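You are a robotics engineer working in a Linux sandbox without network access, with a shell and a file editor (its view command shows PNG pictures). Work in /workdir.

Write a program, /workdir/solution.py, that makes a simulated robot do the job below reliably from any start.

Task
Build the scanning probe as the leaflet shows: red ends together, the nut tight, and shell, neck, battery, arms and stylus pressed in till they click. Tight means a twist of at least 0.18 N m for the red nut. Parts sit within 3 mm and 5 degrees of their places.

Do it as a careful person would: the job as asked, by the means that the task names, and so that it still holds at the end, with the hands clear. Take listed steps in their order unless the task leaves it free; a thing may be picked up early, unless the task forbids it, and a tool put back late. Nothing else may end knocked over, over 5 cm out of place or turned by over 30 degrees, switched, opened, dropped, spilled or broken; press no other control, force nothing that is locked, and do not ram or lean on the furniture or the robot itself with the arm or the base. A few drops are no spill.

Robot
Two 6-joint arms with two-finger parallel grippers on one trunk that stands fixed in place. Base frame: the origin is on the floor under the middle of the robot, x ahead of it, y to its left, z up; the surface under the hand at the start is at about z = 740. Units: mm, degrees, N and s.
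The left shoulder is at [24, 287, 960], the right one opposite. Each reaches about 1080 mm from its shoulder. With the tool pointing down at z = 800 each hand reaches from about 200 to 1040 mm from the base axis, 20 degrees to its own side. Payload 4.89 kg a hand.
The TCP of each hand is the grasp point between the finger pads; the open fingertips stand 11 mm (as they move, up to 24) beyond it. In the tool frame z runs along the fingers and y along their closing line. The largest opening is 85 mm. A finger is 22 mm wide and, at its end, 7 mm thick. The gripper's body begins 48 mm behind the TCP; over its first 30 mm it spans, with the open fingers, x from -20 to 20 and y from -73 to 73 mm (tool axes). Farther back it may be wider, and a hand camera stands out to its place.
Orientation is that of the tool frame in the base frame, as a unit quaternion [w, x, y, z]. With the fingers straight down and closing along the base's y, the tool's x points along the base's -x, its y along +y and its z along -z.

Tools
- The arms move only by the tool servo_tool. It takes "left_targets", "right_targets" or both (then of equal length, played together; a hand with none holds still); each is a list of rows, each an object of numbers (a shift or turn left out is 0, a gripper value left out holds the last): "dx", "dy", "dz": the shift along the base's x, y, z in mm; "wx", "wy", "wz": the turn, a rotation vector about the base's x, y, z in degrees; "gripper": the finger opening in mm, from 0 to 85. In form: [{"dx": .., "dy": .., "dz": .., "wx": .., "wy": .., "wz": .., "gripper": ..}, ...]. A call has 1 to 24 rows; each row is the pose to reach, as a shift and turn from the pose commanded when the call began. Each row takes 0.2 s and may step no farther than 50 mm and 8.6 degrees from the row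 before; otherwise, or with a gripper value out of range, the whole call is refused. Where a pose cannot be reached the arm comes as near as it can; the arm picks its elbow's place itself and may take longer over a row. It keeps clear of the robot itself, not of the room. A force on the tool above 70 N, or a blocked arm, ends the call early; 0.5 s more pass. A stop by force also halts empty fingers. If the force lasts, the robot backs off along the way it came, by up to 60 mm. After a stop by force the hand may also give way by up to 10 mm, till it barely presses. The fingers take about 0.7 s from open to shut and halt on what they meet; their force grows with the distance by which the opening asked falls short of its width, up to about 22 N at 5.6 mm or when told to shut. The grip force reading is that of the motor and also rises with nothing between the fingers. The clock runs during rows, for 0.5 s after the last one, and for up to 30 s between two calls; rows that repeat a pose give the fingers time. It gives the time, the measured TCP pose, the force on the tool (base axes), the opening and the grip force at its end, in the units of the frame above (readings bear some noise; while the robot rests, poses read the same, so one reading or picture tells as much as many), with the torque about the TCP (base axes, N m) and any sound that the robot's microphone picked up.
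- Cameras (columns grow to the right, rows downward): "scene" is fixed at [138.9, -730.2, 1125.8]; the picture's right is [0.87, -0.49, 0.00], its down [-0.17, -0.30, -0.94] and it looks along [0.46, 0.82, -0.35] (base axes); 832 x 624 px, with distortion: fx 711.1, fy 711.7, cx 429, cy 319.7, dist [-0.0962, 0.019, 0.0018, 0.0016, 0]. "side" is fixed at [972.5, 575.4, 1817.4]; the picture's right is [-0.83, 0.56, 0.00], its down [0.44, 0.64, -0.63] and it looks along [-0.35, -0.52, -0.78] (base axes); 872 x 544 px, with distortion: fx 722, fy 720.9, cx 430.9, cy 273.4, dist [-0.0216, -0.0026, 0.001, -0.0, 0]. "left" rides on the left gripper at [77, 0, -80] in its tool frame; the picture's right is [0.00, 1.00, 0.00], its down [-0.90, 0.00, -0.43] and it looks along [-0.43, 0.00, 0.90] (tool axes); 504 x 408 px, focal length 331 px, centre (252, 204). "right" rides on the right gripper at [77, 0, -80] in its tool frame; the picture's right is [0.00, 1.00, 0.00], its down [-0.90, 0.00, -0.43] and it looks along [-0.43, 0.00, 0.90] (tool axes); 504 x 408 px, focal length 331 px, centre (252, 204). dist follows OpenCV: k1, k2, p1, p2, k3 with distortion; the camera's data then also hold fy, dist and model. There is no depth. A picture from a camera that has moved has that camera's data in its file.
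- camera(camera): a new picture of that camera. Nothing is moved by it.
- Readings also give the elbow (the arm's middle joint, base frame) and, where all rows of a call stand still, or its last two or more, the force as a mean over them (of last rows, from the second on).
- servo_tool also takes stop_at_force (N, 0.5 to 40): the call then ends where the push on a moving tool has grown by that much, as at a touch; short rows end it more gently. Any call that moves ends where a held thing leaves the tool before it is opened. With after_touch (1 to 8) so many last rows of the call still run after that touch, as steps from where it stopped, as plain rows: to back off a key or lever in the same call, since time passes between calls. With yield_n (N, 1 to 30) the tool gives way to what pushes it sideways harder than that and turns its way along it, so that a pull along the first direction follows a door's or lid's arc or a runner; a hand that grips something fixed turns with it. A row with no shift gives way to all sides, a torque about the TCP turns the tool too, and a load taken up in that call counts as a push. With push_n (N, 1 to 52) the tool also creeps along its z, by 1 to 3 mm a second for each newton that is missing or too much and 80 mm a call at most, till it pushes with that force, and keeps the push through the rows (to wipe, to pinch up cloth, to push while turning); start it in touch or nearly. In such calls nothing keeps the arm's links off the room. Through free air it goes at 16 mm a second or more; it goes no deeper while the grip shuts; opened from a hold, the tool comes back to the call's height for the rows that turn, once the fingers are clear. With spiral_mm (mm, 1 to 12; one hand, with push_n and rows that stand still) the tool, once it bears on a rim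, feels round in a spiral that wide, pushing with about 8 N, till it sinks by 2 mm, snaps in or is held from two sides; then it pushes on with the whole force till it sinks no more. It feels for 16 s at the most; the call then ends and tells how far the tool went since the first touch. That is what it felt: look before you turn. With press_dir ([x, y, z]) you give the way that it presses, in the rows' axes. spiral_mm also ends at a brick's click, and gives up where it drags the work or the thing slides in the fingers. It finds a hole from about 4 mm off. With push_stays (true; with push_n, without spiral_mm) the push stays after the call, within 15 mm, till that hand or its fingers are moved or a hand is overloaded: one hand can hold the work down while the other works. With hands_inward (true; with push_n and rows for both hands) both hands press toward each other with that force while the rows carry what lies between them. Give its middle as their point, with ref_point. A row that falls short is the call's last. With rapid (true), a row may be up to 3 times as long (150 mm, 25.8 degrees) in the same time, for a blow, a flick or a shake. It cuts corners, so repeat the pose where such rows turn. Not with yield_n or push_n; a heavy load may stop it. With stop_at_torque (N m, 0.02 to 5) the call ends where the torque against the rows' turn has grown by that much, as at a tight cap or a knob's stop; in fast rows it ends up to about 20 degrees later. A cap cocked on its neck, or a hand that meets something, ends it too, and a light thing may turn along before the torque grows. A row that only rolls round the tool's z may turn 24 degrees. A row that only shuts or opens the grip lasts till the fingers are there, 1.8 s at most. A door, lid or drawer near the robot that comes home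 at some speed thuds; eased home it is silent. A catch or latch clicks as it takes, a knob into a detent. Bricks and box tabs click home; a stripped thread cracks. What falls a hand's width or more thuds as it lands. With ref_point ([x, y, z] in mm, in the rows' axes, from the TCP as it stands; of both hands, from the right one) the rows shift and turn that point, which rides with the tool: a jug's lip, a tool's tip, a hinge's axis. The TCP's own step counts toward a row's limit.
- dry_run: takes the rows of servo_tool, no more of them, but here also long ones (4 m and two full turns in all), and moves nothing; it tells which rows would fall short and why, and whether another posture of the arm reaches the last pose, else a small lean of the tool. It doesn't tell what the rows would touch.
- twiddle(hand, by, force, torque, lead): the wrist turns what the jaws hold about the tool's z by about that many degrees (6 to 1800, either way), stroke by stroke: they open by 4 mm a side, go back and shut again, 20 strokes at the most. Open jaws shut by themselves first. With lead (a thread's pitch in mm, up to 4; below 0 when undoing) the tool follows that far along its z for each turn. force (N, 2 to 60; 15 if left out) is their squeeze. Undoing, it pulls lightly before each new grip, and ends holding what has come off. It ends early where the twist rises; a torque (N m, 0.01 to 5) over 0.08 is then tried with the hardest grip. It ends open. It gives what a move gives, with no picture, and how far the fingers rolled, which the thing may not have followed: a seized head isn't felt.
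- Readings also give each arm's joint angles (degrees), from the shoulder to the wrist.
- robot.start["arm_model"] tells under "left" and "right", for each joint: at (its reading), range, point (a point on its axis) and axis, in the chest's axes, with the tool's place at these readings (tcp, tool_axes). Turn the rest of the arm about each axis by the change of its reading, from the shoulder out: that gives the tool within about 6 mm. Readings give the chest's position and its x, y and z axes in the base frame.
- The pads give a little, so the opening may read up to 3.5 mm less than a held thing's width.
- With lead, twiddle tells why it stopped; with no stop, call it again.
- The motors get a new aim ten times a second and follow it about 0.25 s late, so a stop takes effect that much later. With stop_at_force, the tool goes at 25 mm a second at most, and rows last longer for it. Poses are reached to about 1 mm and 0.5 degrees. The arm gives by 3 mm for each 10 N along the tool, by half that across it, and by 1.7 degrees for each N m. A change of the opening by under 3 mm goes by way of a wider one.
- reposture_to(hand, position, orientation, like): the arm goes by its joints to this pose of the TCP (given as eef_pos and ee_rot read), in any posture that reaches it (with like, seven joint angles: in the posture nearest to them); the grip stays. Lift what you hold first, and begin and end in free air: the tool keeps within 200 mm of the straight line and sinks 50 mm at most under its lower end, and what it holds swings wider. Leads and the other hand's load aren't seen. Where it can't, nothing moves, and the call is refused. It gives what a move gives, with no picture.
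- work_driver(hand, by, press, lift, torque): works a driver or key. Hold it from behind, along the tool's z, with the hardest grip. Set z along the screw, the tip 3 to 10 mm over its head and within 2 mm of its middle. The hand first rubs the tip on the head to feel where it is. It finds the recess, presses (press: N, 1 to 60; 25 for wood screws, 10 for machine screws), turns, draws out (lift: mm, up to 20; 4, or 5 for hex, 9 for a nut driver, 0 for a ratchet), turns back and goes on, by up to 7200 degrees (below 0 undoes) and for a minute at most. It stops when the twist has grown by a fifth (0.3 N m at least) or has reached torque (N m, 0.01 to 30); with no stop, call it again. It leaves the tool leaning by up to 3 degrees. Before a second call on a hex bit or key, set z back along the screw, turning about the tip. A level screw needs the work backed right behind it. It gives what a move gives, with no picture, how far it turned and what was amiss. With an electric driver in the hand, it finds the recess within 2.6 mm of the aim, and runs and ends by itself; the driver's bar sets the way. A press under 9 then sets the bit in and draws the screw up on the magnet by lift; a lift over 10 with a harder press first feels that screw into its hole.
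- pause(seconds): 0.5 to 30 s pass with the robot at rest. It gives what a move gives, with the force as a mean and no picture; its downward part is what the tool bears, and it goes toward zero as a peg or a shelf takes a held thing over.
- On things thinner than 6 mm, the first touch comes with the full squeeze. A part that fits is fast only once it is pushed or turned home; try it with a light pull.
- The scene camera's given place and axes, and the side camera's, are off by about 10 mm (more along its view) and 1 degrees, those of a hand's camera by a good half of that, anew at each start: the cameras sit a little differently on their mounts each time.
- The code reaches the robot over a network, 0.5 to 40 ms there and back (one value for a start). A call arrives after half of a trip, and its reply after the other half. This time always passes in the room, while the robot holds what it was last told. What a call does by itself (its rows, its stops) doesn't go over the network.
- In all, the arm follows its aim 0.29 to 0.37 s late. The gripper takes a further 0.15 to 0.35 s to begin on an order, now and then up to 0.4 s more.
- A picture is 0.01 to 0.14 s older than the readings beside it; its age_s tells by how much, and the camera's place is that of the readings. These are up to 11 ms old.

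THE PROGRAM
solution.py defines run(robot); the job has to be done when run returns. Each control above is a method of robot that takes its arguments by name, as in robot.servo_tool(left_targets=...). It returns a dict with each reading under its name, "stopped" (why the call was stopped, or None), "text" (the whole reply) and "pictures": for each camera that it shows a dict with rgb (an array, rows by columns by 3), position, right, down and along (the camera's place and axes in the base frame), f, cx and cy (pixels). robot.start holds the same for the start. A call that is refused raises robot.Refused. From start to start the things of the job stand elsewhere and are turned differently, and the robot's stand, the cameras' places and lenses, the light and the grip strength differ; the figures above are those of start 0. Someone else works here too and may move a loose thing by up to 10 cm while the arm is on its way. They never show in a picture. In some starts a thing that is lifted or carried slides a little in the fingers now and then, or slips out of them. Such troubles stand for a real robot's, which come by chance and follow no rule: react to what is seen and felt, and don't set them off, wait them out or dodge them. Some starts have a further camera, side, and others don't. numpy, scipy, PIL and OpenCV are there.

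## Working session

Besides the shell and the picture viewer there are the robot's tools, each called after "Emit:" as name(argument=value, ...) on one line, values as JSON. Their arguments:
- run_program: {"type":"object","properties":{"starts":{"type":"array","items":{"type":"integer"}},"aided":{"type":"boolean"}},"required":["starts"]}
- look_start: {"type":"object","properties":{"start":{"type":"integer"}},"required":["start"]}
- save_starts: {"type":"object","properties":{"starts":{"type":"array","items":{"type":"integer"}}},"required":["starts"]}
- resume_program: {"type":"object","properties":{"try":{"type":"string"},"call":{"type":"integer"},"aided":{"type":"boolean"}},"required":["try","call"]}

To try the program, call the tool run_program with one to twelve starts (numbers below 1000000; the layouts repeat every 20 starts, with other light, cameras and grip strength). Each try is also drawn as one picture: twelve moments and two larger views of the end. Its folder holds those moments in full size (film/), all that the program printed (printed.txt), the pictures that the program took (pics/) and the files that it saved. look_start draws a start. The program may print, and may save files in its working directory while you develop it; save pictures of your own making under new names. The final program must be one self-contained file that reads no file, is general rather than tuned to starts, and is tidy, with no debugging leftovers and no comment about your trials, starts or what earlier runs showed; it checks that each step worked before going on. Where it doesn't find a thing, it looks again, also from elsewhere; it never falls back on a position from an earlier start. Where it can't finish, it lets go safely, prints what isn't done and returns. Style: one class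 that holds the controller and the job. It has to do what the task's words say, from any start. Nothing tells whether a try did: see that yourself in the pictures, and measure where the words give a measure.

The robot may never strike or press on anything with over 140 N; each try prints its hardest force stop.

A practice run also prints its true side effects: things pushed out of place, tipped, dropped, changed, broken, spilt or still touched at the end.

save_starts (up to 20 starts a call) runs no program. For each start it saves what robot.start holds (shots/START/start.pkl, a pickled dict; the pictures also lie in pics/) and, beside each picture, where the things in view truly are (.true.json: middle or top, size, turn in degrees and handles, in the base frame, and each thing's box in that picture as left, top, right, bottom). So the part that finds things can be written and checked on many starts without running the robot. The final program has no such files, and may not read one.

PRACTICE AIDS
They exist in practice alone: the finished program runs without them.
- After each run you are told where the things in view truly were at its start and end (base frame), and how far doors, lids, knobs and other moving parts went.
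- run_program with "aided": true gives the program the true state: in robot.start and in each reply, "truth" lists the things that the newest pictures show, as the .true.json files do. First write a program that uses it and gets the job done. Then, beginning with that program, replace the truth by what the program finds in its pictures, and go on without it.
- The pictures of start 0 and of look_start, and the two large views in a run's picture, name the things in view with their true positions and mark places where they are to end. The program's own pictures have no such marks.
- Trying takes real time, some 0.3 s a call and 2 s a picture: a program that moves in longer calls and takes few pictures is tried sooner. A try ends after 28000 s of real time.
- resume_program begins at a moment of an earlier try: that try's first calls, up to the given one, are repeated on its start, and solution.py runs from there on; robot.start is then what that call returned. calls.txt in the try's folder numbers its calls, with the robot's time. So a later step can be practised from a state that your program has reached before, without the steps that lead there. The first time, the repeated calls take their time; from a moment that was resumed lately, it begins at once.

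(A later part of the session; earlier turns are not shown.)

```bash
cd /workdir/dev; sed -n 1,300p src/e_job.py
```

```text
    # ---- Getting to know the table ----

    def look_round(self, hand, stations):
        self.make_way_for(hand)
        views = []
        for x, y in stations:
            self.travel(hand, pointing((x, y * SIDE[hand], 1050), 0, 14), 85)
            views.append(self.look(hand))
        return views

    def look_about(self, hand, spot, turn=120, aslant=45):
        """Close pictures of a spot from three sides, this turn apart, with the hand so far off the spot."""
        self.release_work()
        self.make_way_for(hand)
        over = pointing((*spot, TABLE + max(130, 45 + self.charted(self.relief(self.things(), 110), spot))), 0)
        (middle, spare), views = self.arm_span(hand, over), []
        for yaw in (middle + turn, middle, middle - turn):
            self.travel(hand, pointing(over[:3, 3], yaw) @ pose((np.clip(spare, 0, aslant), 0, 0)), 85)
            views.append(self.look(hand))
        return views

    @staticmethod
    def hands_for(spot):
        """Both hands, first the one on the spot's side."""
        return sorted(SIDE, key=lambda hand: -SIDE[hand] * spot[1])

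    def survey(self):
        """Finds all parts, the cameras' true places and the free table."""
        views, groups, self.loose = [], [], []
        for hand in SIDE:
            views += self.look_round(hand, STATIONS)
            self.learn_tint(hand, views[-4:])
        for name, part in KINDS.items():
            pattern = [self.body(name, rest, on_stand=True) for rest in part.rests]
            match = self.search(views, pattern, self.loose)
            for hand in SIDE:
                if match.score < LIKELY:
                    views += self.look_round(hand, FURTHER_STATIONS)
                    match = self.search(views[-4:], pattern, self.loose)
            if match.score < LIKELY:
                raise RuntimeError(f"the {name} can't be found")
            self.loose += match.bodies
            groups.append(match)
        self.chart_table(views)
        for hand in ("right", "left"):
            self.calibrate(hand, views)
        self.fixtures = np.zeros_like(self.fixtures)
        for view in views:
            view.colours = None
        for match in groups:
            self.refind(match.views[0], match.bodies, self.things(*match.bodies), 18)
        self.chart_table(views)

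    def calibrate(self, hand, views):
        """Looks at a cluster of parts from three sides to find where the hand's camera truly sits."""
        spots = grid(np.arange(420, 700, 20), np.arange(0, 300, 20) * SIDE[hand])
        middles = np.array([body.pose[:2, 3] for body in self.loose if body.kind.sides < 12 and not body.stand])
        spot = spots[np.exp(-(norm(spots[:, None] - middles, axis=2) / 80) ** 2).sum(1).argmax()]
        views = [view for view in views if view.hand == hand] + self.look_about(hand, spot, 80, 0)
        near = [body for body in self.loose if norm(body.pose[:2, 3] - spot) < 170 and body.name != "neck"]
        marks = self.placed(near, pose())
        for span in (36, 12, 5):
            traces = []
            for view in views:
                for body, mark in zip(near, marks):
                    copy, others = self.placed([mark], pose()), self.things(body)
                    if len(self.trace(view, mark, others).points) > 30 and self.refind(view, copy, others, span) > SURE:
                        traces += self.measure([view], copy, others, 2)
                        traces[-1].body = mark
            if not traces:
                raise RuntimeError(f"the {hand} camera shows none of the parts")
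            self.adjust_mount(hand, traces)

    def sightings(self, spot, patterns, others):
        """Looks from high over the spot, then all over the table; yields the best match of each look."""
        hands, station = self.hands_for(spot), (np.clip(spot[0], 400, 720), np.clip(abs(spot[1]), 0, 440))
        self.release_work()
        for hand, stations in [(hands[0], [station])] + list(product(hands, (STATIONS, FURTHER_STATIONS))):
            views = self.look_round(hand, stations)
            yield max((self.search(views, pattern, others) for pattern in patterns), key=score)

    def look_for(self, body):
        """Finds a part that has fallen or been moved, and makes out how it lies."""
        self.leave_stand(body)
        others, haunts, body.haunts = self.things(body), [self.middle([body])] + body.haunts, []
        for sighting in self.sightings(haunts[0], [[lie] for lie in self.lies(body)], others):
            best, spots = Record(score=0.0), [self.middle(sighting.bodies)] if sighting.score > 0.6 * LIKELY else []
            for spot in spots + haunts:
                hand = self.hands_for(spot)[0]
                if best.score < SURE and self.arm_span(hand, pointing((*spot, TABLE + 150), 0))[1] > 0:
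                    best = max(best, self.make_out(self.look_about(hand, spot), body, spot, others), key=score)
            if best.score > 0.6 * LIKELY:
                body.pose, body.astray = best.bodies[0].pose, False
                return
            haunts = []
        raise RuntimeError(f"the {body.name} can't be found")

    def look_for_work(self):
        base = self.built[0]
        pattern = self.placed(self.built, inv(turned(yaw_of(base.pose), base.pose[:3, 3])))
        for sighting in self.sightings(base.pose[:2, 3], [pattern], self.things(*self.built)):
            if sighting.score > LIKELY:
                for body, found in zip(self.built, sighting.bodies):
                    body.pose, body.astray = found.pose, False
                return
        raise RuntimeError("the probe can't be found")

    # ---- Picking up and setting down ----

    def plan(self, body, seat):
        """The easiest way to take the body to its seat: a hand, a grasp, and a pose of the body at either end."""
        turns = [turned(360 * side / body.kind.sides) for side in range(body.kind.sides)]
        reliefs, ways = self.reliefs(body), []
        for hand in ("right",) if body.kind.way_in[0] else SIDE:
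            for grasp in body.kind.grasps:
                grasp = self.off_table(grasp, [body.pose])
                points, rated = underside(grasp.width + 14), []
                for end in (body.pose, seat):
                    eases = [self.ease(hand, end @ turn @ grasp.pose, points, reliefs) for turn in turns]
                    rated.append((max(eases), end @ turns[np.argmax(eases)]))
                (pick_ease, rest), (seat_ease, goal) = rated
                ways.append(Record(hand=hand, grasp=grasp, rest=rest, seat=goal, open=pick_ease > 0,
                                   ease=min(pick_ease, seat_ease) + 0.2 * (pick_ease + seat_ease)))
        return max(ways, key=lambda way: way.ease)

    def plan_rescue(self, body):
        """The best way to take up a body that lies badly, and to tip it toward upright by up to a quarter turn."""
        bulk = max((solid.corners for solid in body.solids), key=lambda corners: np.ptp(corners, axis=0).prod())
        middle = moved(body.pose, bulk.min(0) + np.ptp(bulk, axis=0) / 2)
        middle[2] = max(middle[2], moved(body.pose, bulk)[:, 2].max() - 35)
        tilt, reliefs, ways = np.degrees(np.arccos(np.clip(body.pose[2, 2], 0, 1))), self.reliefs(body), []
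        extents = np.ptp(self.outline([self.body(body.name, pose())]), axis=0)
        for index, sign in product(range(3), (1, -1)):
            axis, width = sign * body.pose[:3, index], np.ptp(bulk[:, index])
            for turn in (0, tilt) if abs(axis[2]) < 0.3 and extents[index] < min(width + 9, 60) else ():
                lie = self.resting(body, levelled(pose(spin=axis * turn) @ body.pose))
                tool = pointing(middle, np.degrees(np.arctan2(-axis[0], axis[1])), -0.3 * turn)
                grasp = Record(pose=inv(body.pose) @ tool @ pose((0, 0, 6 - finger_reach(width))), width=width)
                grasp = self.off_table(grasp, [body.pose, shifted(lie, UP * TABLE)])
                gain = 2 * lie[2, 2] + lie[2, 0] / 2 + turn / 90
                for hand in SIDE:
                    ease = self.ease(hand, body.pose @ grasp.pose, underside(width + 14), reliefs)
                    ways.append(Record(hand=hand, grasp=grasp, rest=body.pose, lie=lie,
                                       ease=ease + 30 * gain + 200 * (ease > 0)))
        return max(ways, key=lambda way: way.ease)

    @staticmethod
    def off_table(grasp, rests):
        """The grasp, drawn back as far as the fingertips need to clear the table at these poses of the body."""
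        corners, back = [(side * 12, 0, finger_reach(grasp.width)) for side in (1, -1)], 0
        for tool in (rest @ grasp.pose for rest in rests):
            back = max(back, (TABLE + 0.3 - moved(tool, corners)[:, 2].min()) / -tool[2, 2])
        return Record(pose=grasp.pose @ pose((0, 0, -back)), width=grasp.width)

    def over(self, tool, bodies, gap):
        """The tool pose raised till its fingertips are this far over the bodies."""
        return at_level(tool, self.outline(bodies)[:, 2].max() + gap + 15)

    def pick_up(self, body, seat):
        """Takes the body, measuring it from just above first, and notes the way that it is to be carried."""
        for _ in range(10):
            lost = body.astray
            if lost:
                self.look_for(body)
            way = self.plan(body, seat) if body.pose[2, 2] > 0.998 else None
            rescue = not (way and way.open)
            if rescue:
                self.release_work()
                way = self.plan_rescue(body)
            hand, body.pose = way.hand, way.rest
            self.make_way_for(hand)
            self.travel(hand, self.over(body.pose @ way.grasp.pose, [body], 25), 85)
            view, others = self.look(hand), self.things(body)
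            self.discount(view, others)
            body.astray = self.refind(view, [body], others, 12) < LIKELY * (0.4 if lost and rescue else 1)
            if body.astray or (np.array(apart(way.rest, body.pose)) > (12, 10)).any():
                continue
            body.haunts = [self.middle([body]), seat[:2, 3]]
            if self.take(hand, body, way.grasp, 12 if rescue else 3.5):
                if not rescue:
                    body.way = way
                    return
                self.set_down(hand, self.free_place(hand, way.lie))
        raise RuntimeError(f"the {body.name} can't be picked up")

    def take(self, hand, body, grasp, leeway):
        """Goes down round the body, grips it and lifts it a little; tells whether it came, about as wide as due."""
        goal = body.pose @ grasp.pose
        above = self.over(goal, [body], 12)
        self.glide(hand, above, grasp.width + 14)
        if not self.creep(hand, goal, 8, step=5):
            self.grip(hand, 0)
            if self.opening(hand) > 2 and abs(self.opening(hand) - grasp.width) < leeway + grasp.width / 20:
                miss = inv(self.tool(hand)) @ goal
                body.grip = pose(miss[:3, 3] * (1, 0, 1), spin_of(miss) * (0, 1, 0)) @ inv(grasp.pose)
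                self.held[hand], body.width, body.way = body, self.opening(hand), None
                body.home = body.pose if body.stand else None
                self.leave_stand(body)
                if not self.creep(hand, shifted(goal, UP * 15), 15, step=5):
                    return True
                self.held[hand], body.astray = None, True
            self.grip(hand, grasp.width + 14)
        self.glide(hand, at_level(self.tool(hand), above[2, 3] + 15))
        return False

    def leave_stand(self, body):
        if body.stand:
            self.stands.append(Record(name="stand", pose=body.pose, solids=body.stand, stand=[]))
            body.stand = []

    def check_grip(self, view, body):
        """Measures how the body sits in the fingers; all but a thin one would show it if they had slid down."""
        body.pose = view.tool @ body.grip
        slides = [pose(-UP * slide) for slide in (2.5, 5, 7.5, 10) if body.width > 6]
        if self.fit_best([view], [body], slides, IN_FINGERS, frame=view.tool, favour=1.25) < LIKELY:
            body.way = None
            raise RuntimeError(f"the {body.name} sits askew in the fingers")
        body.grip = inv(view.tool) @ body.pose

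    def free_place(self, hand, lie):
        """A pose like lie for the held body, on bare table near the hand and within easy reach of both hands."""
        body, spots = self.held[hand], grid(np.arange(340, 760, 15), np.arange(-360, 360, 15))
        radius = norm(self.outline([self.body(body.name, lie)])[:, :2], axis=1).max()
        spare = [cKDTree(self.outline(self.things())[:, :2]).query(spots)[0], self.charted(self.open_table, spots)]
        spare += [norm(spots - other.pose[:2, 3], axis=1) - 110 for other in self.built[:1]]
        for shoulder in SHOULDERS.values():
            out = norm(spots - shoulder[:2], axis=1)
            spare += [out - 300, 900 - out]
        ratings = np.minimum(np.min(spare, 0) - radius, 60) - norm(spots - body.pose[:2, 3], axis=1) / 12
        reliefs, points, places = self.reliefs(), underside(body.width + 14), []
        tall = self.relief(self.things(), 140)
        for index in np.argsort(-ratings)[:120:6]:
            for yaw in range(0, 360, 20):
                place = turned(yaw, (*spots[index], TABLE)) @ lie
                tool = place @ inv(body.grip)
                wrist = moved(tool, WRIST)
                eases = [self.ease(hand, tool, points, reliefs), wrist[2] - TABLE - 70 - self.charted(tall, wrist)]
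                if body.kind.way_in[0]:
                    eases.append(self.ease("right", shifted(place @ body.kind.grasps[0].pose, UP * 8), points, reliefs))
                places.append((min(eases) + ratings[index] / 4 + 50 * (min(eases) > 0), place))
        return max(places, key=lambda place: place[0])[1]

    def set_down(self, hand, place):
        body = self.held[hand]
        goal = place @ inv(body.grip)
        self.travel(hand, shifted(goal, UP * 40))
        if not self.creep(hand, shifted(goal, UP * 8), 6, step=4):
            self.creep(hand, shifted(goal, -2 * UP), 6, step=2)
        self.let_go(hand, UP)
        body.pose = place

    def put_aside(self, hand):
        """Sets the held body down; one that could roll away goes back on its stand."""
        body = self.held[hand]
        if body.kind.way_in[0] and body.home is not None:
            self.set_down(hand, body.home)
            body.stand = body.kind.stand
        else:
            self.set_down(hand, self.free_place(hand, self.resting(body, levelled(body.pose))))

    def let_go(self, hand, way=None):
        """Opens the hand and draws it back, along its fingers unless a way is given."""
        self.held[hand] = None
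        self.steadying.discard(hand)
        self.grip(hand, self.opening(hand) + 12)
        self.glide(hand, shifted(self.aim[hand], 65 * (-self.aim[hand][:3, 2] if way is None else way)), leeway=25)

    # ---- Keeping track of the work ----

    def part(self, name):
        return next(body for body in self.loose if body.name == name)

    def join(self, body, seat):
        """Counts the body as built in, at this pose on the base."""
        self.loose = [other for other in self.loose if other is not body]
        self.built.append(body)
        body.seat = seat
        body.pose = self.work_frame(body.name) @ seat

    def crown(self):
        """The hub and what it carries: these can turn a little on the neck."""
        return [body for body in self.built if body.name in ("hub", "nut", "arm")]

    def work_frame(self, name="base"):
        """The frame in which the seat of this kind of part is given."""
        anchor = self.crown()[0] if name in ("nut", "arm") else self.built[0]
        return anchor.pose @ inv(anchor.seat)

    def twist(self):
        """How far the hub is turned out of line with the base."""
        return yaw_of(inv(self.work_frame()) @ self.work_frame("arm")) if self.crown() else 0

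    def find_work(self, hand, slack=ON_TABLE):
        """Measures, from where the hand is, what it holds and where the work stands."""
        view, crown, twist = self.look(hand), self.crown(), self.twist()
        if self.held[hand]:
            self.check_grip(view, self.held[hand])
        trunk = [body for body in self.built if body not in crown]
        others = self.things(*self.built) + [body for body in self.held.values() if body]
        share = self.fit_best([view], trunk, [], slack, others + crown)
```

```bash
cd /workdir/dev; sed -n 301,600p src/e_job.py
```

```text
        if share < 0.55 and slack is ON_TABLE:
            copies = self.placed(trunk, pose())
            self.refind(view, copies, others + crown, 15)
            share = self.fit_best([view], trunk, [copies[0].pose @ inv(trunk[0].pose)], slack, others + crown)
        if crown:
            motion = self.work_frame() @ crown[0].seat @ turned(twist) @ inv(crown[0].pose)
            for body in crown:
                body.pose = motion @ body.pose
            self.fit_best([view], crown, [], ON_PEG, others + trunk)
        if share < LIKELY and not self.steadying:
            self.built[0].astray = True
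            raise RuntimeError("the probe isn't where it was")
        return view

    def proud(self, view, body):
        """How far the picture shows a built-in body to stand out of its seat; infinite if it isn't there."""
        copy, place = self.placed([body], pose()), self.work_frame(body.name) @ body.seat
        outward = -place[:3, :3] @ body.kind.way_in
        motions = [pose(outward * step) for step in (-3, 3, 6, 9)]
        share = self.fit_best([view], copy, motions, IN_SOCKET, self.things(body), favour=1.25)
        return (copy[0].pose[:3, 3] - place[:3, 3]) @ outward if share > 0.3 else np.inf

    def sits(self, hand, body, within):
        """Tells whether the body is seen so near its seat, from where the hand is or else from close by."""
        if self.proud(self.find_work(hand), body) < within:
            return True
        return np.median([self.proud(view, body) for view in self.look_about(hand, self.middle([body]))]) < within

    def hold_work(self, hand, grasp, width, frame="base"):
        """Grips the work at a pose that is given in one of its frames."""
        self.make_way_for(hand)
        self.travel(hand, self.work_frame(frame) @ grasp @ pose((0, 0, -60)), 85)
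        self.find_work(hand)
        goal = self.work_frame(frame) @ grasp
        self.glide(hand, goal @ pose((0, 0, -40)), width + 14)
        self.steadying.add(hand)
        if not self.creep(hand, goal, 6, step=5):
            self.grip(hand, 0)
        if abs(self.opening(hand) - width) > 3:
            raise RuntimeError("the probe can't be held")

    def release_work(self):
        for hand in sorted(self.steadying):
            self.let_go(hand)

    def steady_hub(self):
        """Has the left hand hold the hub, leaving the side toward the right hand free."""
        if "left" not in self.steadying:
            facing = 90 * round((-90 - yaw_of(self.work_frame())) / 90)
            grasp = turned(facing, (NECK_X, 0, 0)) @ pointing((-22, 0, HUB_Z + 5 + finger_reach(46)), 0)
            self.hold_work("left", grasp, 46, "arm")

    def hold_shell(self, turns=()):
        """Grips the shell near its nose, with the hand that can best turn the work by these motions."""
        self.release_work()
        covered = sum(body.name == "arm" for body in self.built) == 4
        grasp = SHELL_FROM_THE_FRONT if covered else SHELL_FROM_ABOVE
        reliefs, points = self.reliefs(*self.built), underside(70)
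        hand = max(SIDE, key=lambda hand: 3 * SIDE[hand] + min(
            self.ease(hand, self.work_frame() @ turn @ grasp, points, reliefs) for turn in (pose(), *turns)))
        self.hold_work(hand, grasp, 56)
        return hand

    def turn_work(self, yaw):
        """Turns the work on the table till it has this yaw."""
        for _ in range(4):
            turn = np.clip(wrapped(yaw - yaw_of(self.work_frame())), -100, 100)
            if abs(turn) < 15:
                return
            phases = np.linspace(0, np.pi, int(abs(turn) / 4.8) + 4)[1:]
            turns = [turned(turn * (1 - np.cos(phase)) / 2) for phase in phases]
            hand = self.hold_shell(turns)
            frame, start = self.work_frame(), self.aim[hand]
            self.follow(hand, [frame @ step @ inv(frame) @ start for step in turns])
            for body in self.built:
                body.pose = self.aim[hand] @ inv(start) @ body.pose
            self.let_go(hand)
            self.find_work(hand)
        raise RuntimeError("the probe can't be turned")

    # ---- Putting together ----

    def choose_site(self, base):
        """A pose for the base with room round it, within easy reach of both hands."""
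        spots = grid(np.arange(320, 700, 10), np.arange(-200, 260, 10))
        parts = cKDTree(self.outline(self.things(base))[:, :2])
        lanes = [np.linspace(body.pose[:2, 3], body.pose[:2, 3] - (220, 0), 12)
                 for body in self.loose if body.kind.way_in[0]]
        spare = [self.charted(self.open_table, spots) - 100, cKDTree(np.concatenate(lanes)).query(spots)[0] - 150,
                 150 - self.charted(self.relief([], 110), spots)]
        for shoulder in SHOULDERS.values():
            out = norm(spots - shoulder[:2], axis=1)
            spare += [out - 380, 850 - out]
        sites = []
        for yaw in (270, 240, 210, 180):
            along = turned(yaw)[:2, 0]
            room = [parts.query(spots + step * along)[0] - 60 for step in (-45, -15, 15, 45)]
            rating = np.minimum(np.min(spare + room, 0), 45) + np.minimum(np.min(spare, 0), 60) / 10
            sites.append((rating.max() + 12 * (yaw == 270), turned(yaw, (*spots[rating.argmax()], TABLE))))
        return max(sites, key=lambda site: site[0])[1]

    def set_base(self):
        if not self.built:
            base = self.part("base")
            if base not in self.held.values():
                self.pick_up(base, self.choose_site(base))
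            self.set_down(base.way.hand, base.way.seat)
            self.join(base, pose())
            self.find_work(base.way.hand)

    def feel_in(self, hand, goal, way, depth):
        """Tries the socket at the goal, then round about it; returns the hand's free load once past the rim."""
        across, catches = unit(np.cross(way, goal[:3, 1])), self.catches()
        for sideways, up in FEELERS:
            aim = shifted(goal, sideways * goal[:3, 1] + up * across)
            self.creep(hand, shifted(aim, -way * (depth + 3)), 6, step=4)
            if (aim[:3, 3] - self.tool(hand)[:3, 3]) @ way > depth + 7:
                break
            free = self.force(hand)
            blocked = self.creep(hand, shifted(aim, -way * (depth - 3.5)), 6, step=2)
            if self.catches() > catches or not blocked and (free - self.force(hand)) @ way < 3:
                return free
        return None

    def press(self, hand, goal, way, free, catches=0):
        """Pushes on, harder when it sticks, till so many catches hold or, with none due, till it bears at the goal."""
        force, limit = (4, 11) if catches else (2, 7)
        short = np.inf
        for _ in range(14):
            before, short = short, (goal[:3, 3] - self.tool(hand)[:3, 3]) @ way
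            push = self.force(hand) - free
            aside, pushing = (push - (push @ way) * way) / (3 * STIFFNESS), -push @ way
            force += 2.3 * (short > before - 0.7 and (pushing > 1 or bool(self.state["stopped"])))
            if (self.catches() >= catches if catches else short < 1.2 and pushing > 1) or force > limit or short < -8:
                break
            ahead = max((force - pushing) / STIFFNESS + max(short, 0) * (pushing < 2.5), 1.2 * (pushing < 1))
            self.creep(hand, shifted(self.aim[hand], aside + way * ahead), max(force - pushing, 0) + 3, step=2)
        push = self.force(hand) - free
        self.follow(hand, [shifted(self.aim[hand], (push + (push @ way) * way) / (2 * STIFFNESS))] * 2)
        return short

    def press_anew(self, hand, goal, way, free, catches):
        """Draws back and presses again; the stylus is left in place meanwhile, as the fingers may meet the nose."""
        body, back = self.held[hand], -3.5 * way
        if body and body.name == "stylus":
            self.grip(hand, body.width + 5)
            self.creep(hand, shifted(self.aim[hand], back), 7, step=2)
            self.grip(hand, 0)
            body.grip = inv(self.tool(hand)) @ shifted(body.pose, -back)
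            return self.press(hand, shifted(goal, back), way, free, catches)
        self.creep(hand, shifted(self.aim[hand], back), 7, step=2)
        return self.press(hand, goal, way, free, catches)

    def insert(self, hand, body, seat):
        """Measures the held body and the work in one picture, and puts the body in; tells whether it went home."""
        part, place = body.kind, self.work_frame(body.name) @ seat
        inward = place[:3, :3] @ part.way_in
        self.glide(hand, shifted(place @ inv(body.grip), -inward * (part.clear + 15)) @ pose((0, part.peek, 0)))
        self.find_work(hand, UNTOUCHED if body.name == "stylus" else ON_TABLE)
        place = self.work_frame(body.name) @ seat
        goal, inward = place @ inv(body.grip), place[:3, :3] @ part.way_in
        if part.clear > part.depth:
            self.glide(hand, shifted(goal, -inward * (part.clear + 8)))
        snaps, catches = self.sounds.count("snap"), self.catches() + 1
        free = self.feel_in(hand, goal, inward, part.depth)
        if free is not None and part.clicks:
            short = self.press(hand, goal, inward, free, catches)
            if self.catches() < catches and short < 2.5:
                short = self.press_anew(hand, goal, inward, free, catches)
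            if self.catches() >= catches or self.sounds.count("snap") > snaps and short < 2.5:
                return True
        elif free is not None:
            rise = (THREAD + 1) * (body.name == "nut")
            if self.press(hand, shifted(goal, -inward * rise), inward, free) + rise < part.depth - 2.5:
                return True
        self.creep(hand, shifted(goal, -inward * (part.clear + 15)), 12, step=5)
        return False

    def install(self, name, seat):
        """Takes a part of this kind to its seat, puts it in and checks that it sits there."""
        if any(body.name == name and apart(body.seat, seat)[0] < 1 for body in self.built):
            return
        body, level = self.part(name), KINDS[name].way_in[0]
        if body not in self.held.values():
            if level:
                self.turn_work(90 - yaw_of(seat))
            if level and not body.astray:
                self.steady_hub()
            self.pick_up(body, self.work_frame(name) @ seat)
            body.seat = inv(self.work_frame(name)) @ body.way.seat
        if level:
            self.steady_hub()
        hand, lead = body.way.hand, pose(-body.kind.way_in * (body.kind.clear + 15 + 90 * level))
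        self.travel(hand, self.work_frame(name) @ body.seat @ lead @ inv(body.grip) @ pose((0, body.kind.peek, 0)))
        if not any(self.insert(hand, body, body.seat) for _ in range(2)):
            self.put_aside(hand)
            raise RuntimeError(f"the {name} doesn't go home")
        self.let_go(hand)
        self.join(body, body.seat)
        rise = THREAD * (name == "nut")
        body.pose = shifted(body.pose, UP * rise)
        if not self.sits(hand, body, rise + 3.5):
            self.loose.append(self.built.pop())
            body.astray = True
            raise RuntimeError(f"the {name} doesn't sit in its place")

    def mend(self):
        """Presses the shell home again if a catch has been heard to let go."""
        due = sum(body.kind.clicks for body in self.built)
        if self.catches() < due:
            hand = self.hold_shell()
            if self.catches() < due:
                self.press_anew(hand, self.aim[hand], -UP, self.force(hand), due)
            self.let_go(hand)
            self.find_work(hand)
        if self.catches() < due:
            raise RuntimeError("a catch has let go")

    def tighten_nut(self):
        """The right hand holds the shell while the left one runs the nut down and makes it tight."""
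        nut = self.built[-1]
        self.turn_work(270)
        self.hold_work("right", SHELL_FROM_THE_FRONT, 56)
        top = pointing(nut.pose[:3, 3] + UP * (4.5 + finger_reach(27)), -20)
        self.travel("left", shifted(top, UP * 45), 41)
        self.creep("left", top, 6, step=5)
        self.steadying.add("left")
        for _ in range(5):
            stopped = self.order("twiddle", hand="left", by=1800, lead=PITCH, torque=0.26)
            self.aim = {hand: self.tool(hand) for hand in SIDE}
            if stopped:
                break
        nut.pose = self.work_frame("nut") @ nut.seat
        self.release_work()
        if "rose to the torque" not in (stopped or "") or not self.sits("left", nut, 2):
            raise RuntimeError("the nut isn't tight")

    # ---- The job ----

    def recover(self, keep_hold):
        """Notes what has slipped, lets go of the work and finds that again if need be."""
        for hand, body in self.held.items():
            if body:
                self.held[hand] = None
                self.grip(hand, 0)
                if self.opening(hand) < 1.5:
                    body.astray = True
                    continue
                sound = abs(self.opening(hand) - body.width) < 1
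                self.held[hand], body.width = body, self.opening(hand)
                if not (keep_hold and sound and body.way):
                    self.put_aside(hand)
        self.release_work()
        if self.built and self.built[0].astray:
            self.look_for_work()

    def insist(self, step, *arguments):
        """Carries out a step, and begins it anew after a mishap; tells whether it got done."""
        for attempt in range(5):
            try:
                if attempt:
                    self.recover(keep_hold=attempt == 1)
                step(*arguments)
                return True
            except (RuntimeError, self.robot.Refused) as mishap:
                print(f"Mishap: {mishap}.")
        return False

    def withdraw(self):
        self.recover(keep_hold=False)
        for hand in ("right", "left"):
            self.park(hand)

    def build(self):
        steps = [("finding the parts", self.survey), ("the base", self.set_base)]
        steps += [(f"the {name}", self.install, name, KINDS[name].seats[0])
                  for name in ("laser", "board", "camera", "shell", "neck", "battery", "hub", "nut")]
        steps += [("tightening the nut", self.tighten_nut)]
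        steps += [(f"the {name}", self.install, name, seat) for name in ("arm", "stylus") for seat in KINDS[name].seats]
        while steps and self.insist(*steps[0][1:]):
            steps.pop(0)
            self.insist(self.mend)
        self.insist(self.withdraw)
        print("Not done: " + ", ".join(step[0] for step in steps) + "." if steps else "The probe is built.")
```

```bash
cd /workdir/dev; cat logged.py wrapper.py brief.sh; cat sub.py
```

```text
import sys,time,pickle,traceback,importlib,os
import numpy as np
np.set_printoptions(precision=1,suppress=True,linewidth=220)
def make(P):
  pose,inv,spin_of,yaw_of,apart=P.pose,P.inv,P.spin_of,P.yaw_of,P.apart
  def fmt(m): return f"{m[:3,3]} y{yaw_of(m):.1f}"
  def six(m): return f"{m[:3,3]} {spin_of(m)}"
  class Logged(P.ProbeBuilder):
    def __init__(s,robot):
        s.f=open('log.txt','w',buffering=1); s.n=0; s.depth=0; s.target=None; s.t0=time.time(); s.truth=[]; s.seen={}
        pickle.dump({k:v for k,v in robot.start.items()},open('start.pkl','wb'))
        super().__init__(robot)
    def log(s,*a): print(f"{s.state['time']:6.1f}",' '*s.depth,*a,file=s.f)
    def follow(s,hand,poses,gripper=None,**o):
        s.target=(hand,poses[-1],len(poses),gripper); b=s.held[hand]
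        if b is not s.carried[0] and (b or hand==s.carried[2]): s.carried=(b,s.state['time'],hand)
        if b and s.drops.get(b.name) and not o and gripper is None and len(poses)>3:
            k=int((s.drops[b.name][0]-(s.state['time']-s.carried[1]))/0.2)
            if k<len(poses)-1: s.drops[b.name].pop(0); s.drop=(max(k,0),b.width+9); s.log('DROP',b.name,'z',round(poses[max(k,0)][2,3]-740))
        return super().follow(hand,poses,gripper,**o)
    drops={}; drop=None; carried=(None,0,None)
    def order(s,control,**a):
        if s.drop:
            k,w=s.drop; s.drop=None; key=[x for x in a if x.endswith('targets')][0]
            a[key]=a[key][:k+2]
            for row in a[key][k:]: row['gripper']=float(w)
            super().order(control,**a); super().order('pause',seconds=0.7); r=super().order(control,**{key:[{'gripper':0.0}]})
        else: r=super().order(control,**a)
        l=s.state
        ex=[x for x in l['text'].split('\n') if not x.startswith(('time','left_','right_','chest','left joints','right joints')) and 'stops so far' not in x]; ex=[x.replace('the force on the tool changed by as much as was asked; the commanded pose','FORCE').replace('out of reach, approached as far as the arm can','REACH')[:150] for x in ex]
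        h=s.target[0] if control=='servo_tool' and s.target else a.get('hand','left')
        e=''
        if s.target and control=='servo_tool':
            e=f"n{s.target[2]} g{s.target[3]} err {s.tool(h)[:3,3]-s.target[1][:3,3]} {apart(s.tool(h),s.target[1])[1]:.1f}"
        st=s.stance(h,s.tool(h)); o=' '.join(f'{k[-5:]}={v:.1f}' for k,v in a.items() if not k.endswith('targets') and k!='hand')
        s.log('.',h[0],control if control!='servo_tool' else '',st[:3],st[3:],e,'F',s.force(h),'T',l[h+'_ft_torque'],'w',l[h+'_width'],o or '',*ex); s.target=None
        return r
    def look(s,hand):
        r=s.listen(s.robot.camera(camera=hand));
        if 'heard' in r['text']: s.log('CAMERA heard',r['text'][-80:])
        Pc=r['pictures'][hand]; s.n+=1
        v=s.view_of(hand,Pc); v.n=s.n; s.truth=r.get('truth',[])
        B=lambda L:[(b.name,b.pose,bool(b.stand),getattr(b,'grip',None)) for b in L]
        pickle.dump(dict(hand=hand,picture=Pc,state={k:x for k,x in s.state.items() if k!='pictures'},mount=s.mount,err=dict(s.mount_error),tint=dict(s.tint),loose=B(s.loose),built=B(s.built),held={h:B([b])[0] for h,b in s.held.items() if b},truth=s.truth),open(f'v{s.n:03d}.pkl','wb'))
        for t in s.truth:
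            nm=t['name']; c=np.array(t['centre']); old=s.seen.setdefault(nm,[])
            if not any(np.linalg.norm(c-o)<4 for o in old):
                if old and len(s.built)<9 and (nm!='target arm' or len(old)>3) or t.get('tilt',0)>5: s.log('TRUTH',nm,c,t['yaw'],'tilt',t.get('tilt'))
                old.append(c)
        T={t['name'].split()[-1]:t for t in s.truth}
        s.log('LOOK',s.n,hand,*([f"{k} {T[k]['centre']} {T[k]['yaw']}" for k in ('shell','neck','hub','nut') if k in T] if len(s.built)>8 else [])); return v
    def fit(s,views,bodies,*a,**k):
        b0=bodies[0].pose; r=super().fit(views,bodies,*a,**k)
        if not s.quiet: s.log('fit',getattr(views[0],'n',0),bodies[0].name,len(bodies),f'{r:.2f}',fmt(bodies[0].pose),'d',six(inv(b0)@bodies[0].pose))
        return r
    quiet=0
    def search(s,views,bodies,*a):
        s.quiet+=1; m=super().search(views,bodies,*a); s.quiet-=1
        s.log('search',bodies[0].name,f'{m.score:.2f}',*((fmt(m.bodies[0].pose),'up',m.bodies[0].pose[2,:3]) if m.bodies else ())); return m
    def calibrate(s,*a):
        s.quiet+=1; super().calibrate(*a); s.quiet-=1
    def refind(s,view,bodies,*a,**k):
        b0=bodies[0].pose; s.quiet+=1; r=super().refind(view,bodies,*a,**k); s.quiet-=1
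        if not s.quiet: s.log('refind',getattr(view,'n',0),bodies[0].name,f'{r:.2f}',fmt(bodies[0].pose),'d',six(inv(b0)@bodies[0].pose))
        return r
    def make_out(s,views,body,spot,others):
        s.quiet+=1; m=super().make_out(views,body,spot,others); s.quiet-=1
        s.log('make_out',body.name,spot,f'{m.score:.2f}',fmt(m.bodies[0].pose),'up',m.bodies[0].pose[2,:3]); return m
    def fit_best(s,view,bodies,*a,**k):
        b0=bodies[0].pose; s.quiet+=1; r=super().fit_best(view,bodies,*a,**k); s.quiet-=1
        if not s.quiet: s.log('fit',getattr(view[0],'n',0),bodies[0].name,len(bodies),f'{r:.2f}',fmt(bodies[0].pose),'d',bodies[0].pose[:3,3]-b0[:3,3],spin_of(inv(b0)@bodies[0].pose))
        return r
    def plan_rescue(s,body):
        w=super().plan_rescue(body); s.log('rescue',body.name,w.hand,f'{w.ease:.1f}',fmt(w.rest),'up',w.rest[2,:3],'->',w.lie[2,:3]); return w
    def adjust_mount(s,hand,traces):
        super().adjust_mount(hand,traces); e=np.concatenate([s.residuals(t,pose())[0][t.weight>0.3] for t in traces])
        s.log('mount',hand,len(traces),s.mount_error[hand][:3,3],np.round(spin_of(s.mount_error[hand]),2).tolist(),'med',round(float(np.median(np.abs(e))),2))
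    def plan(s,body,*a,**k):
        w=super().plan(body,*a,**k); s.log('plan',body.name,w.hand,f'{w.ease:.1f}',fmt(w.rest),fmt(w.seat)); return w
    def chart_table(s,views):
        super().chart_table(views); import cv2
        cv2.imwrite('chart.png',np.uint8(np.clip(np.dstack([s.relief(s.loose,0)*2,s.fixtures,s.open_table]),0,255)))
  def wrap(name):
    def f(s,*a,**k):
        tag=' '.join(str(getattr(x,'name',x)) for x in a if isinstance(x,(str,int,float)) or hasattr(x,'name'))
        s.log('>',name,tag); s.depth+=1
        try: r=getattr(P.ProbeBuilder,name)(s,*a,**k)
        except Exception as e:
            s.log('!',name,repr(e)); raise
        finally: s.depth-=1
        if isinstance(r,(bool,float,np.floating,np.bool_)): s.log('<',name,r if isinstance(r,(bool,np.bool_)) else round(float(r),2))
        return r
    setattr(Logged,name,f)
  skip={'plan_rescue','calibrate','look','fit','search','refind','adjust_mount','plan','chart_table','order','follow'}
  src=open(P.__file__).read(); job=src[src.index('# ---- Getting to know'):]
  import re
  for name in re.findall(r'\n    def (\w+)\(self',job):
    if name not in skip|{'part','over','join','things','crown','work_frame','off_table','twist','leave_stand','release_work','steady_hub','insist','sightings','let_go'}: wrap(name)
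  return Logged
NAMES=dict(battery='grey')
def droptest(names,seed):
  def job(b,P):
    rng=np.random.default_rng(seed); b.survey(); b.insist(b.set_base); res=[]
    def trial(body,seat):
        if body not in b.held.values(): b.pick_up(body,seat)
        h=body.way.hand; b.travel(h,P.shifted(body.way.seat@P.pose(-body.kind.way_in*(30+100*body.kind.way_in[0])),(0,0,0))@P.inv(body.grip))
        v=b.look(h); b.check_grip(v,body)
        c=np.concatenate([s.corners for s in body.solids]); mid=P.moved(body.pose,(c.min(0)+c.max(0))/2)
        ts=[t for t in b.truth if NAMES.get(body.name,body.name) in t['name'] and 'carton' not in t['name']]
        t=min(ts,key=lambda t:np.linalg.norm(t['centre']-mid)); b.log('RESULT',body.name,np.array(t['centre'])-mid,'tilt',t['tilt'],'yaw',t['yaw'],round(P.yaw_of(body.pose)))
        res.append(f"{body.name}:{np.linalg.norm(t['centre']-mid):.0f}/{t['tilt']}")
        b.drops={}; b.put_aside(h)
    todo=[o for n in names for o in b.loose if o.name==n]
    for body in todo:
        seat=P.turned(90,b.built[0].pose[:3,3]*(1,1,0)+(0,-70,874 if body.name=='arm' else 790)) if body.kind.way_in[0] else b.work_frame()@body.kind.seats[0]
        if body.name in ('hub','nut','neck','battery'): seat=P.shifted(seat,(0,0,0))
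        b.drops={body.name:[rng.uniform(1.7,4.5) if rng.random()<0.75 else rng.uniform(4.5,8)]}; b.log('TRIAL',body.name,b.drops); t0=b.state['time']
        ok=b.insist(trial,body,seat); b.log('TRIAL END',body.name,ok,round(b.state['time']-t0))
        if not ok:
            res.append(body.name+':FAIL'); b.insist(b.withdraw)
        if b.state['time']>1500: break
    print(*res)
  return job
def run(robot,job='build'):
    import shutil; shutil.copy('/workdir/dev/probe.py','probe_used.py'); sys.path.insert(0,os.getcwd())
    P=importlib.import_module('probe_used'); b=make(P)(robot)
    n=int(os.getcwd().split('start')[-1]) if 'start' in os.getcwd() else 0
    if 5000<=n<6000:
        rng=np.random.default_rng(n); b.drops={k:[rng.uniform(1.7,4.5) if rng.random()<0.7 else rng.uniform(4.5,9) for _ in range(2 if k=='arm' else 1)] for k in P.KINDS if rng.random()<(0.9 if k=='arm' else 0.45)}; b.log(b.drops)
    if 6000<=n<7000: job=droptest(['arm','stylus','arm','stylus'],n)
    if 7000<=n<8000: job=droptest(list(np.random.default_rng(n).permutation(['laser','board','camera','shell','neck','battery','hub','nut'])),n)
    try: getattr(b,job)() if isinstance(job,str) else job(b,P)
    except Exception as e:
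        b.log(traceback.format_exc()); print('FAILED',repr(e))
    print('t',b.state['time'],'real',round(time.time()-b.t0),'built',len(b.built),{x:b.sounds.count(x) for x in set(b.sounds)},'twist',round(float(b.twist()),1))
import sys; sys.path.insert(0,'/workdir/dev')
import logged
def run(robot): logged.run(robot)
#!/bin/sh
# brief.sh run from_time to_time : log without motion lines
awk -v a=$2 -v b=$3 '$1+0>=a && $1+0<=b' /workdir/runs/$1/log.txt | grep -v '^ *[0-9.]* *\. [lr] .*[0-9] $' | grep -v "> look_round\|> check_grip\|> free_place\|> find_work\|> proud\|< proud\|> mend\|> press\|> feel_in\|force=[0-9.]*$" | sed 's/  */ /g' | cut -c1-${4:-150}
def sub(path, pairs):
    s=open(path).read()
    for a,b in pairs:
        assert s.count(a)==1,(path,a,s.count(a))
        s=s.replace(a,b)
    open(path,'w').write(s)
```

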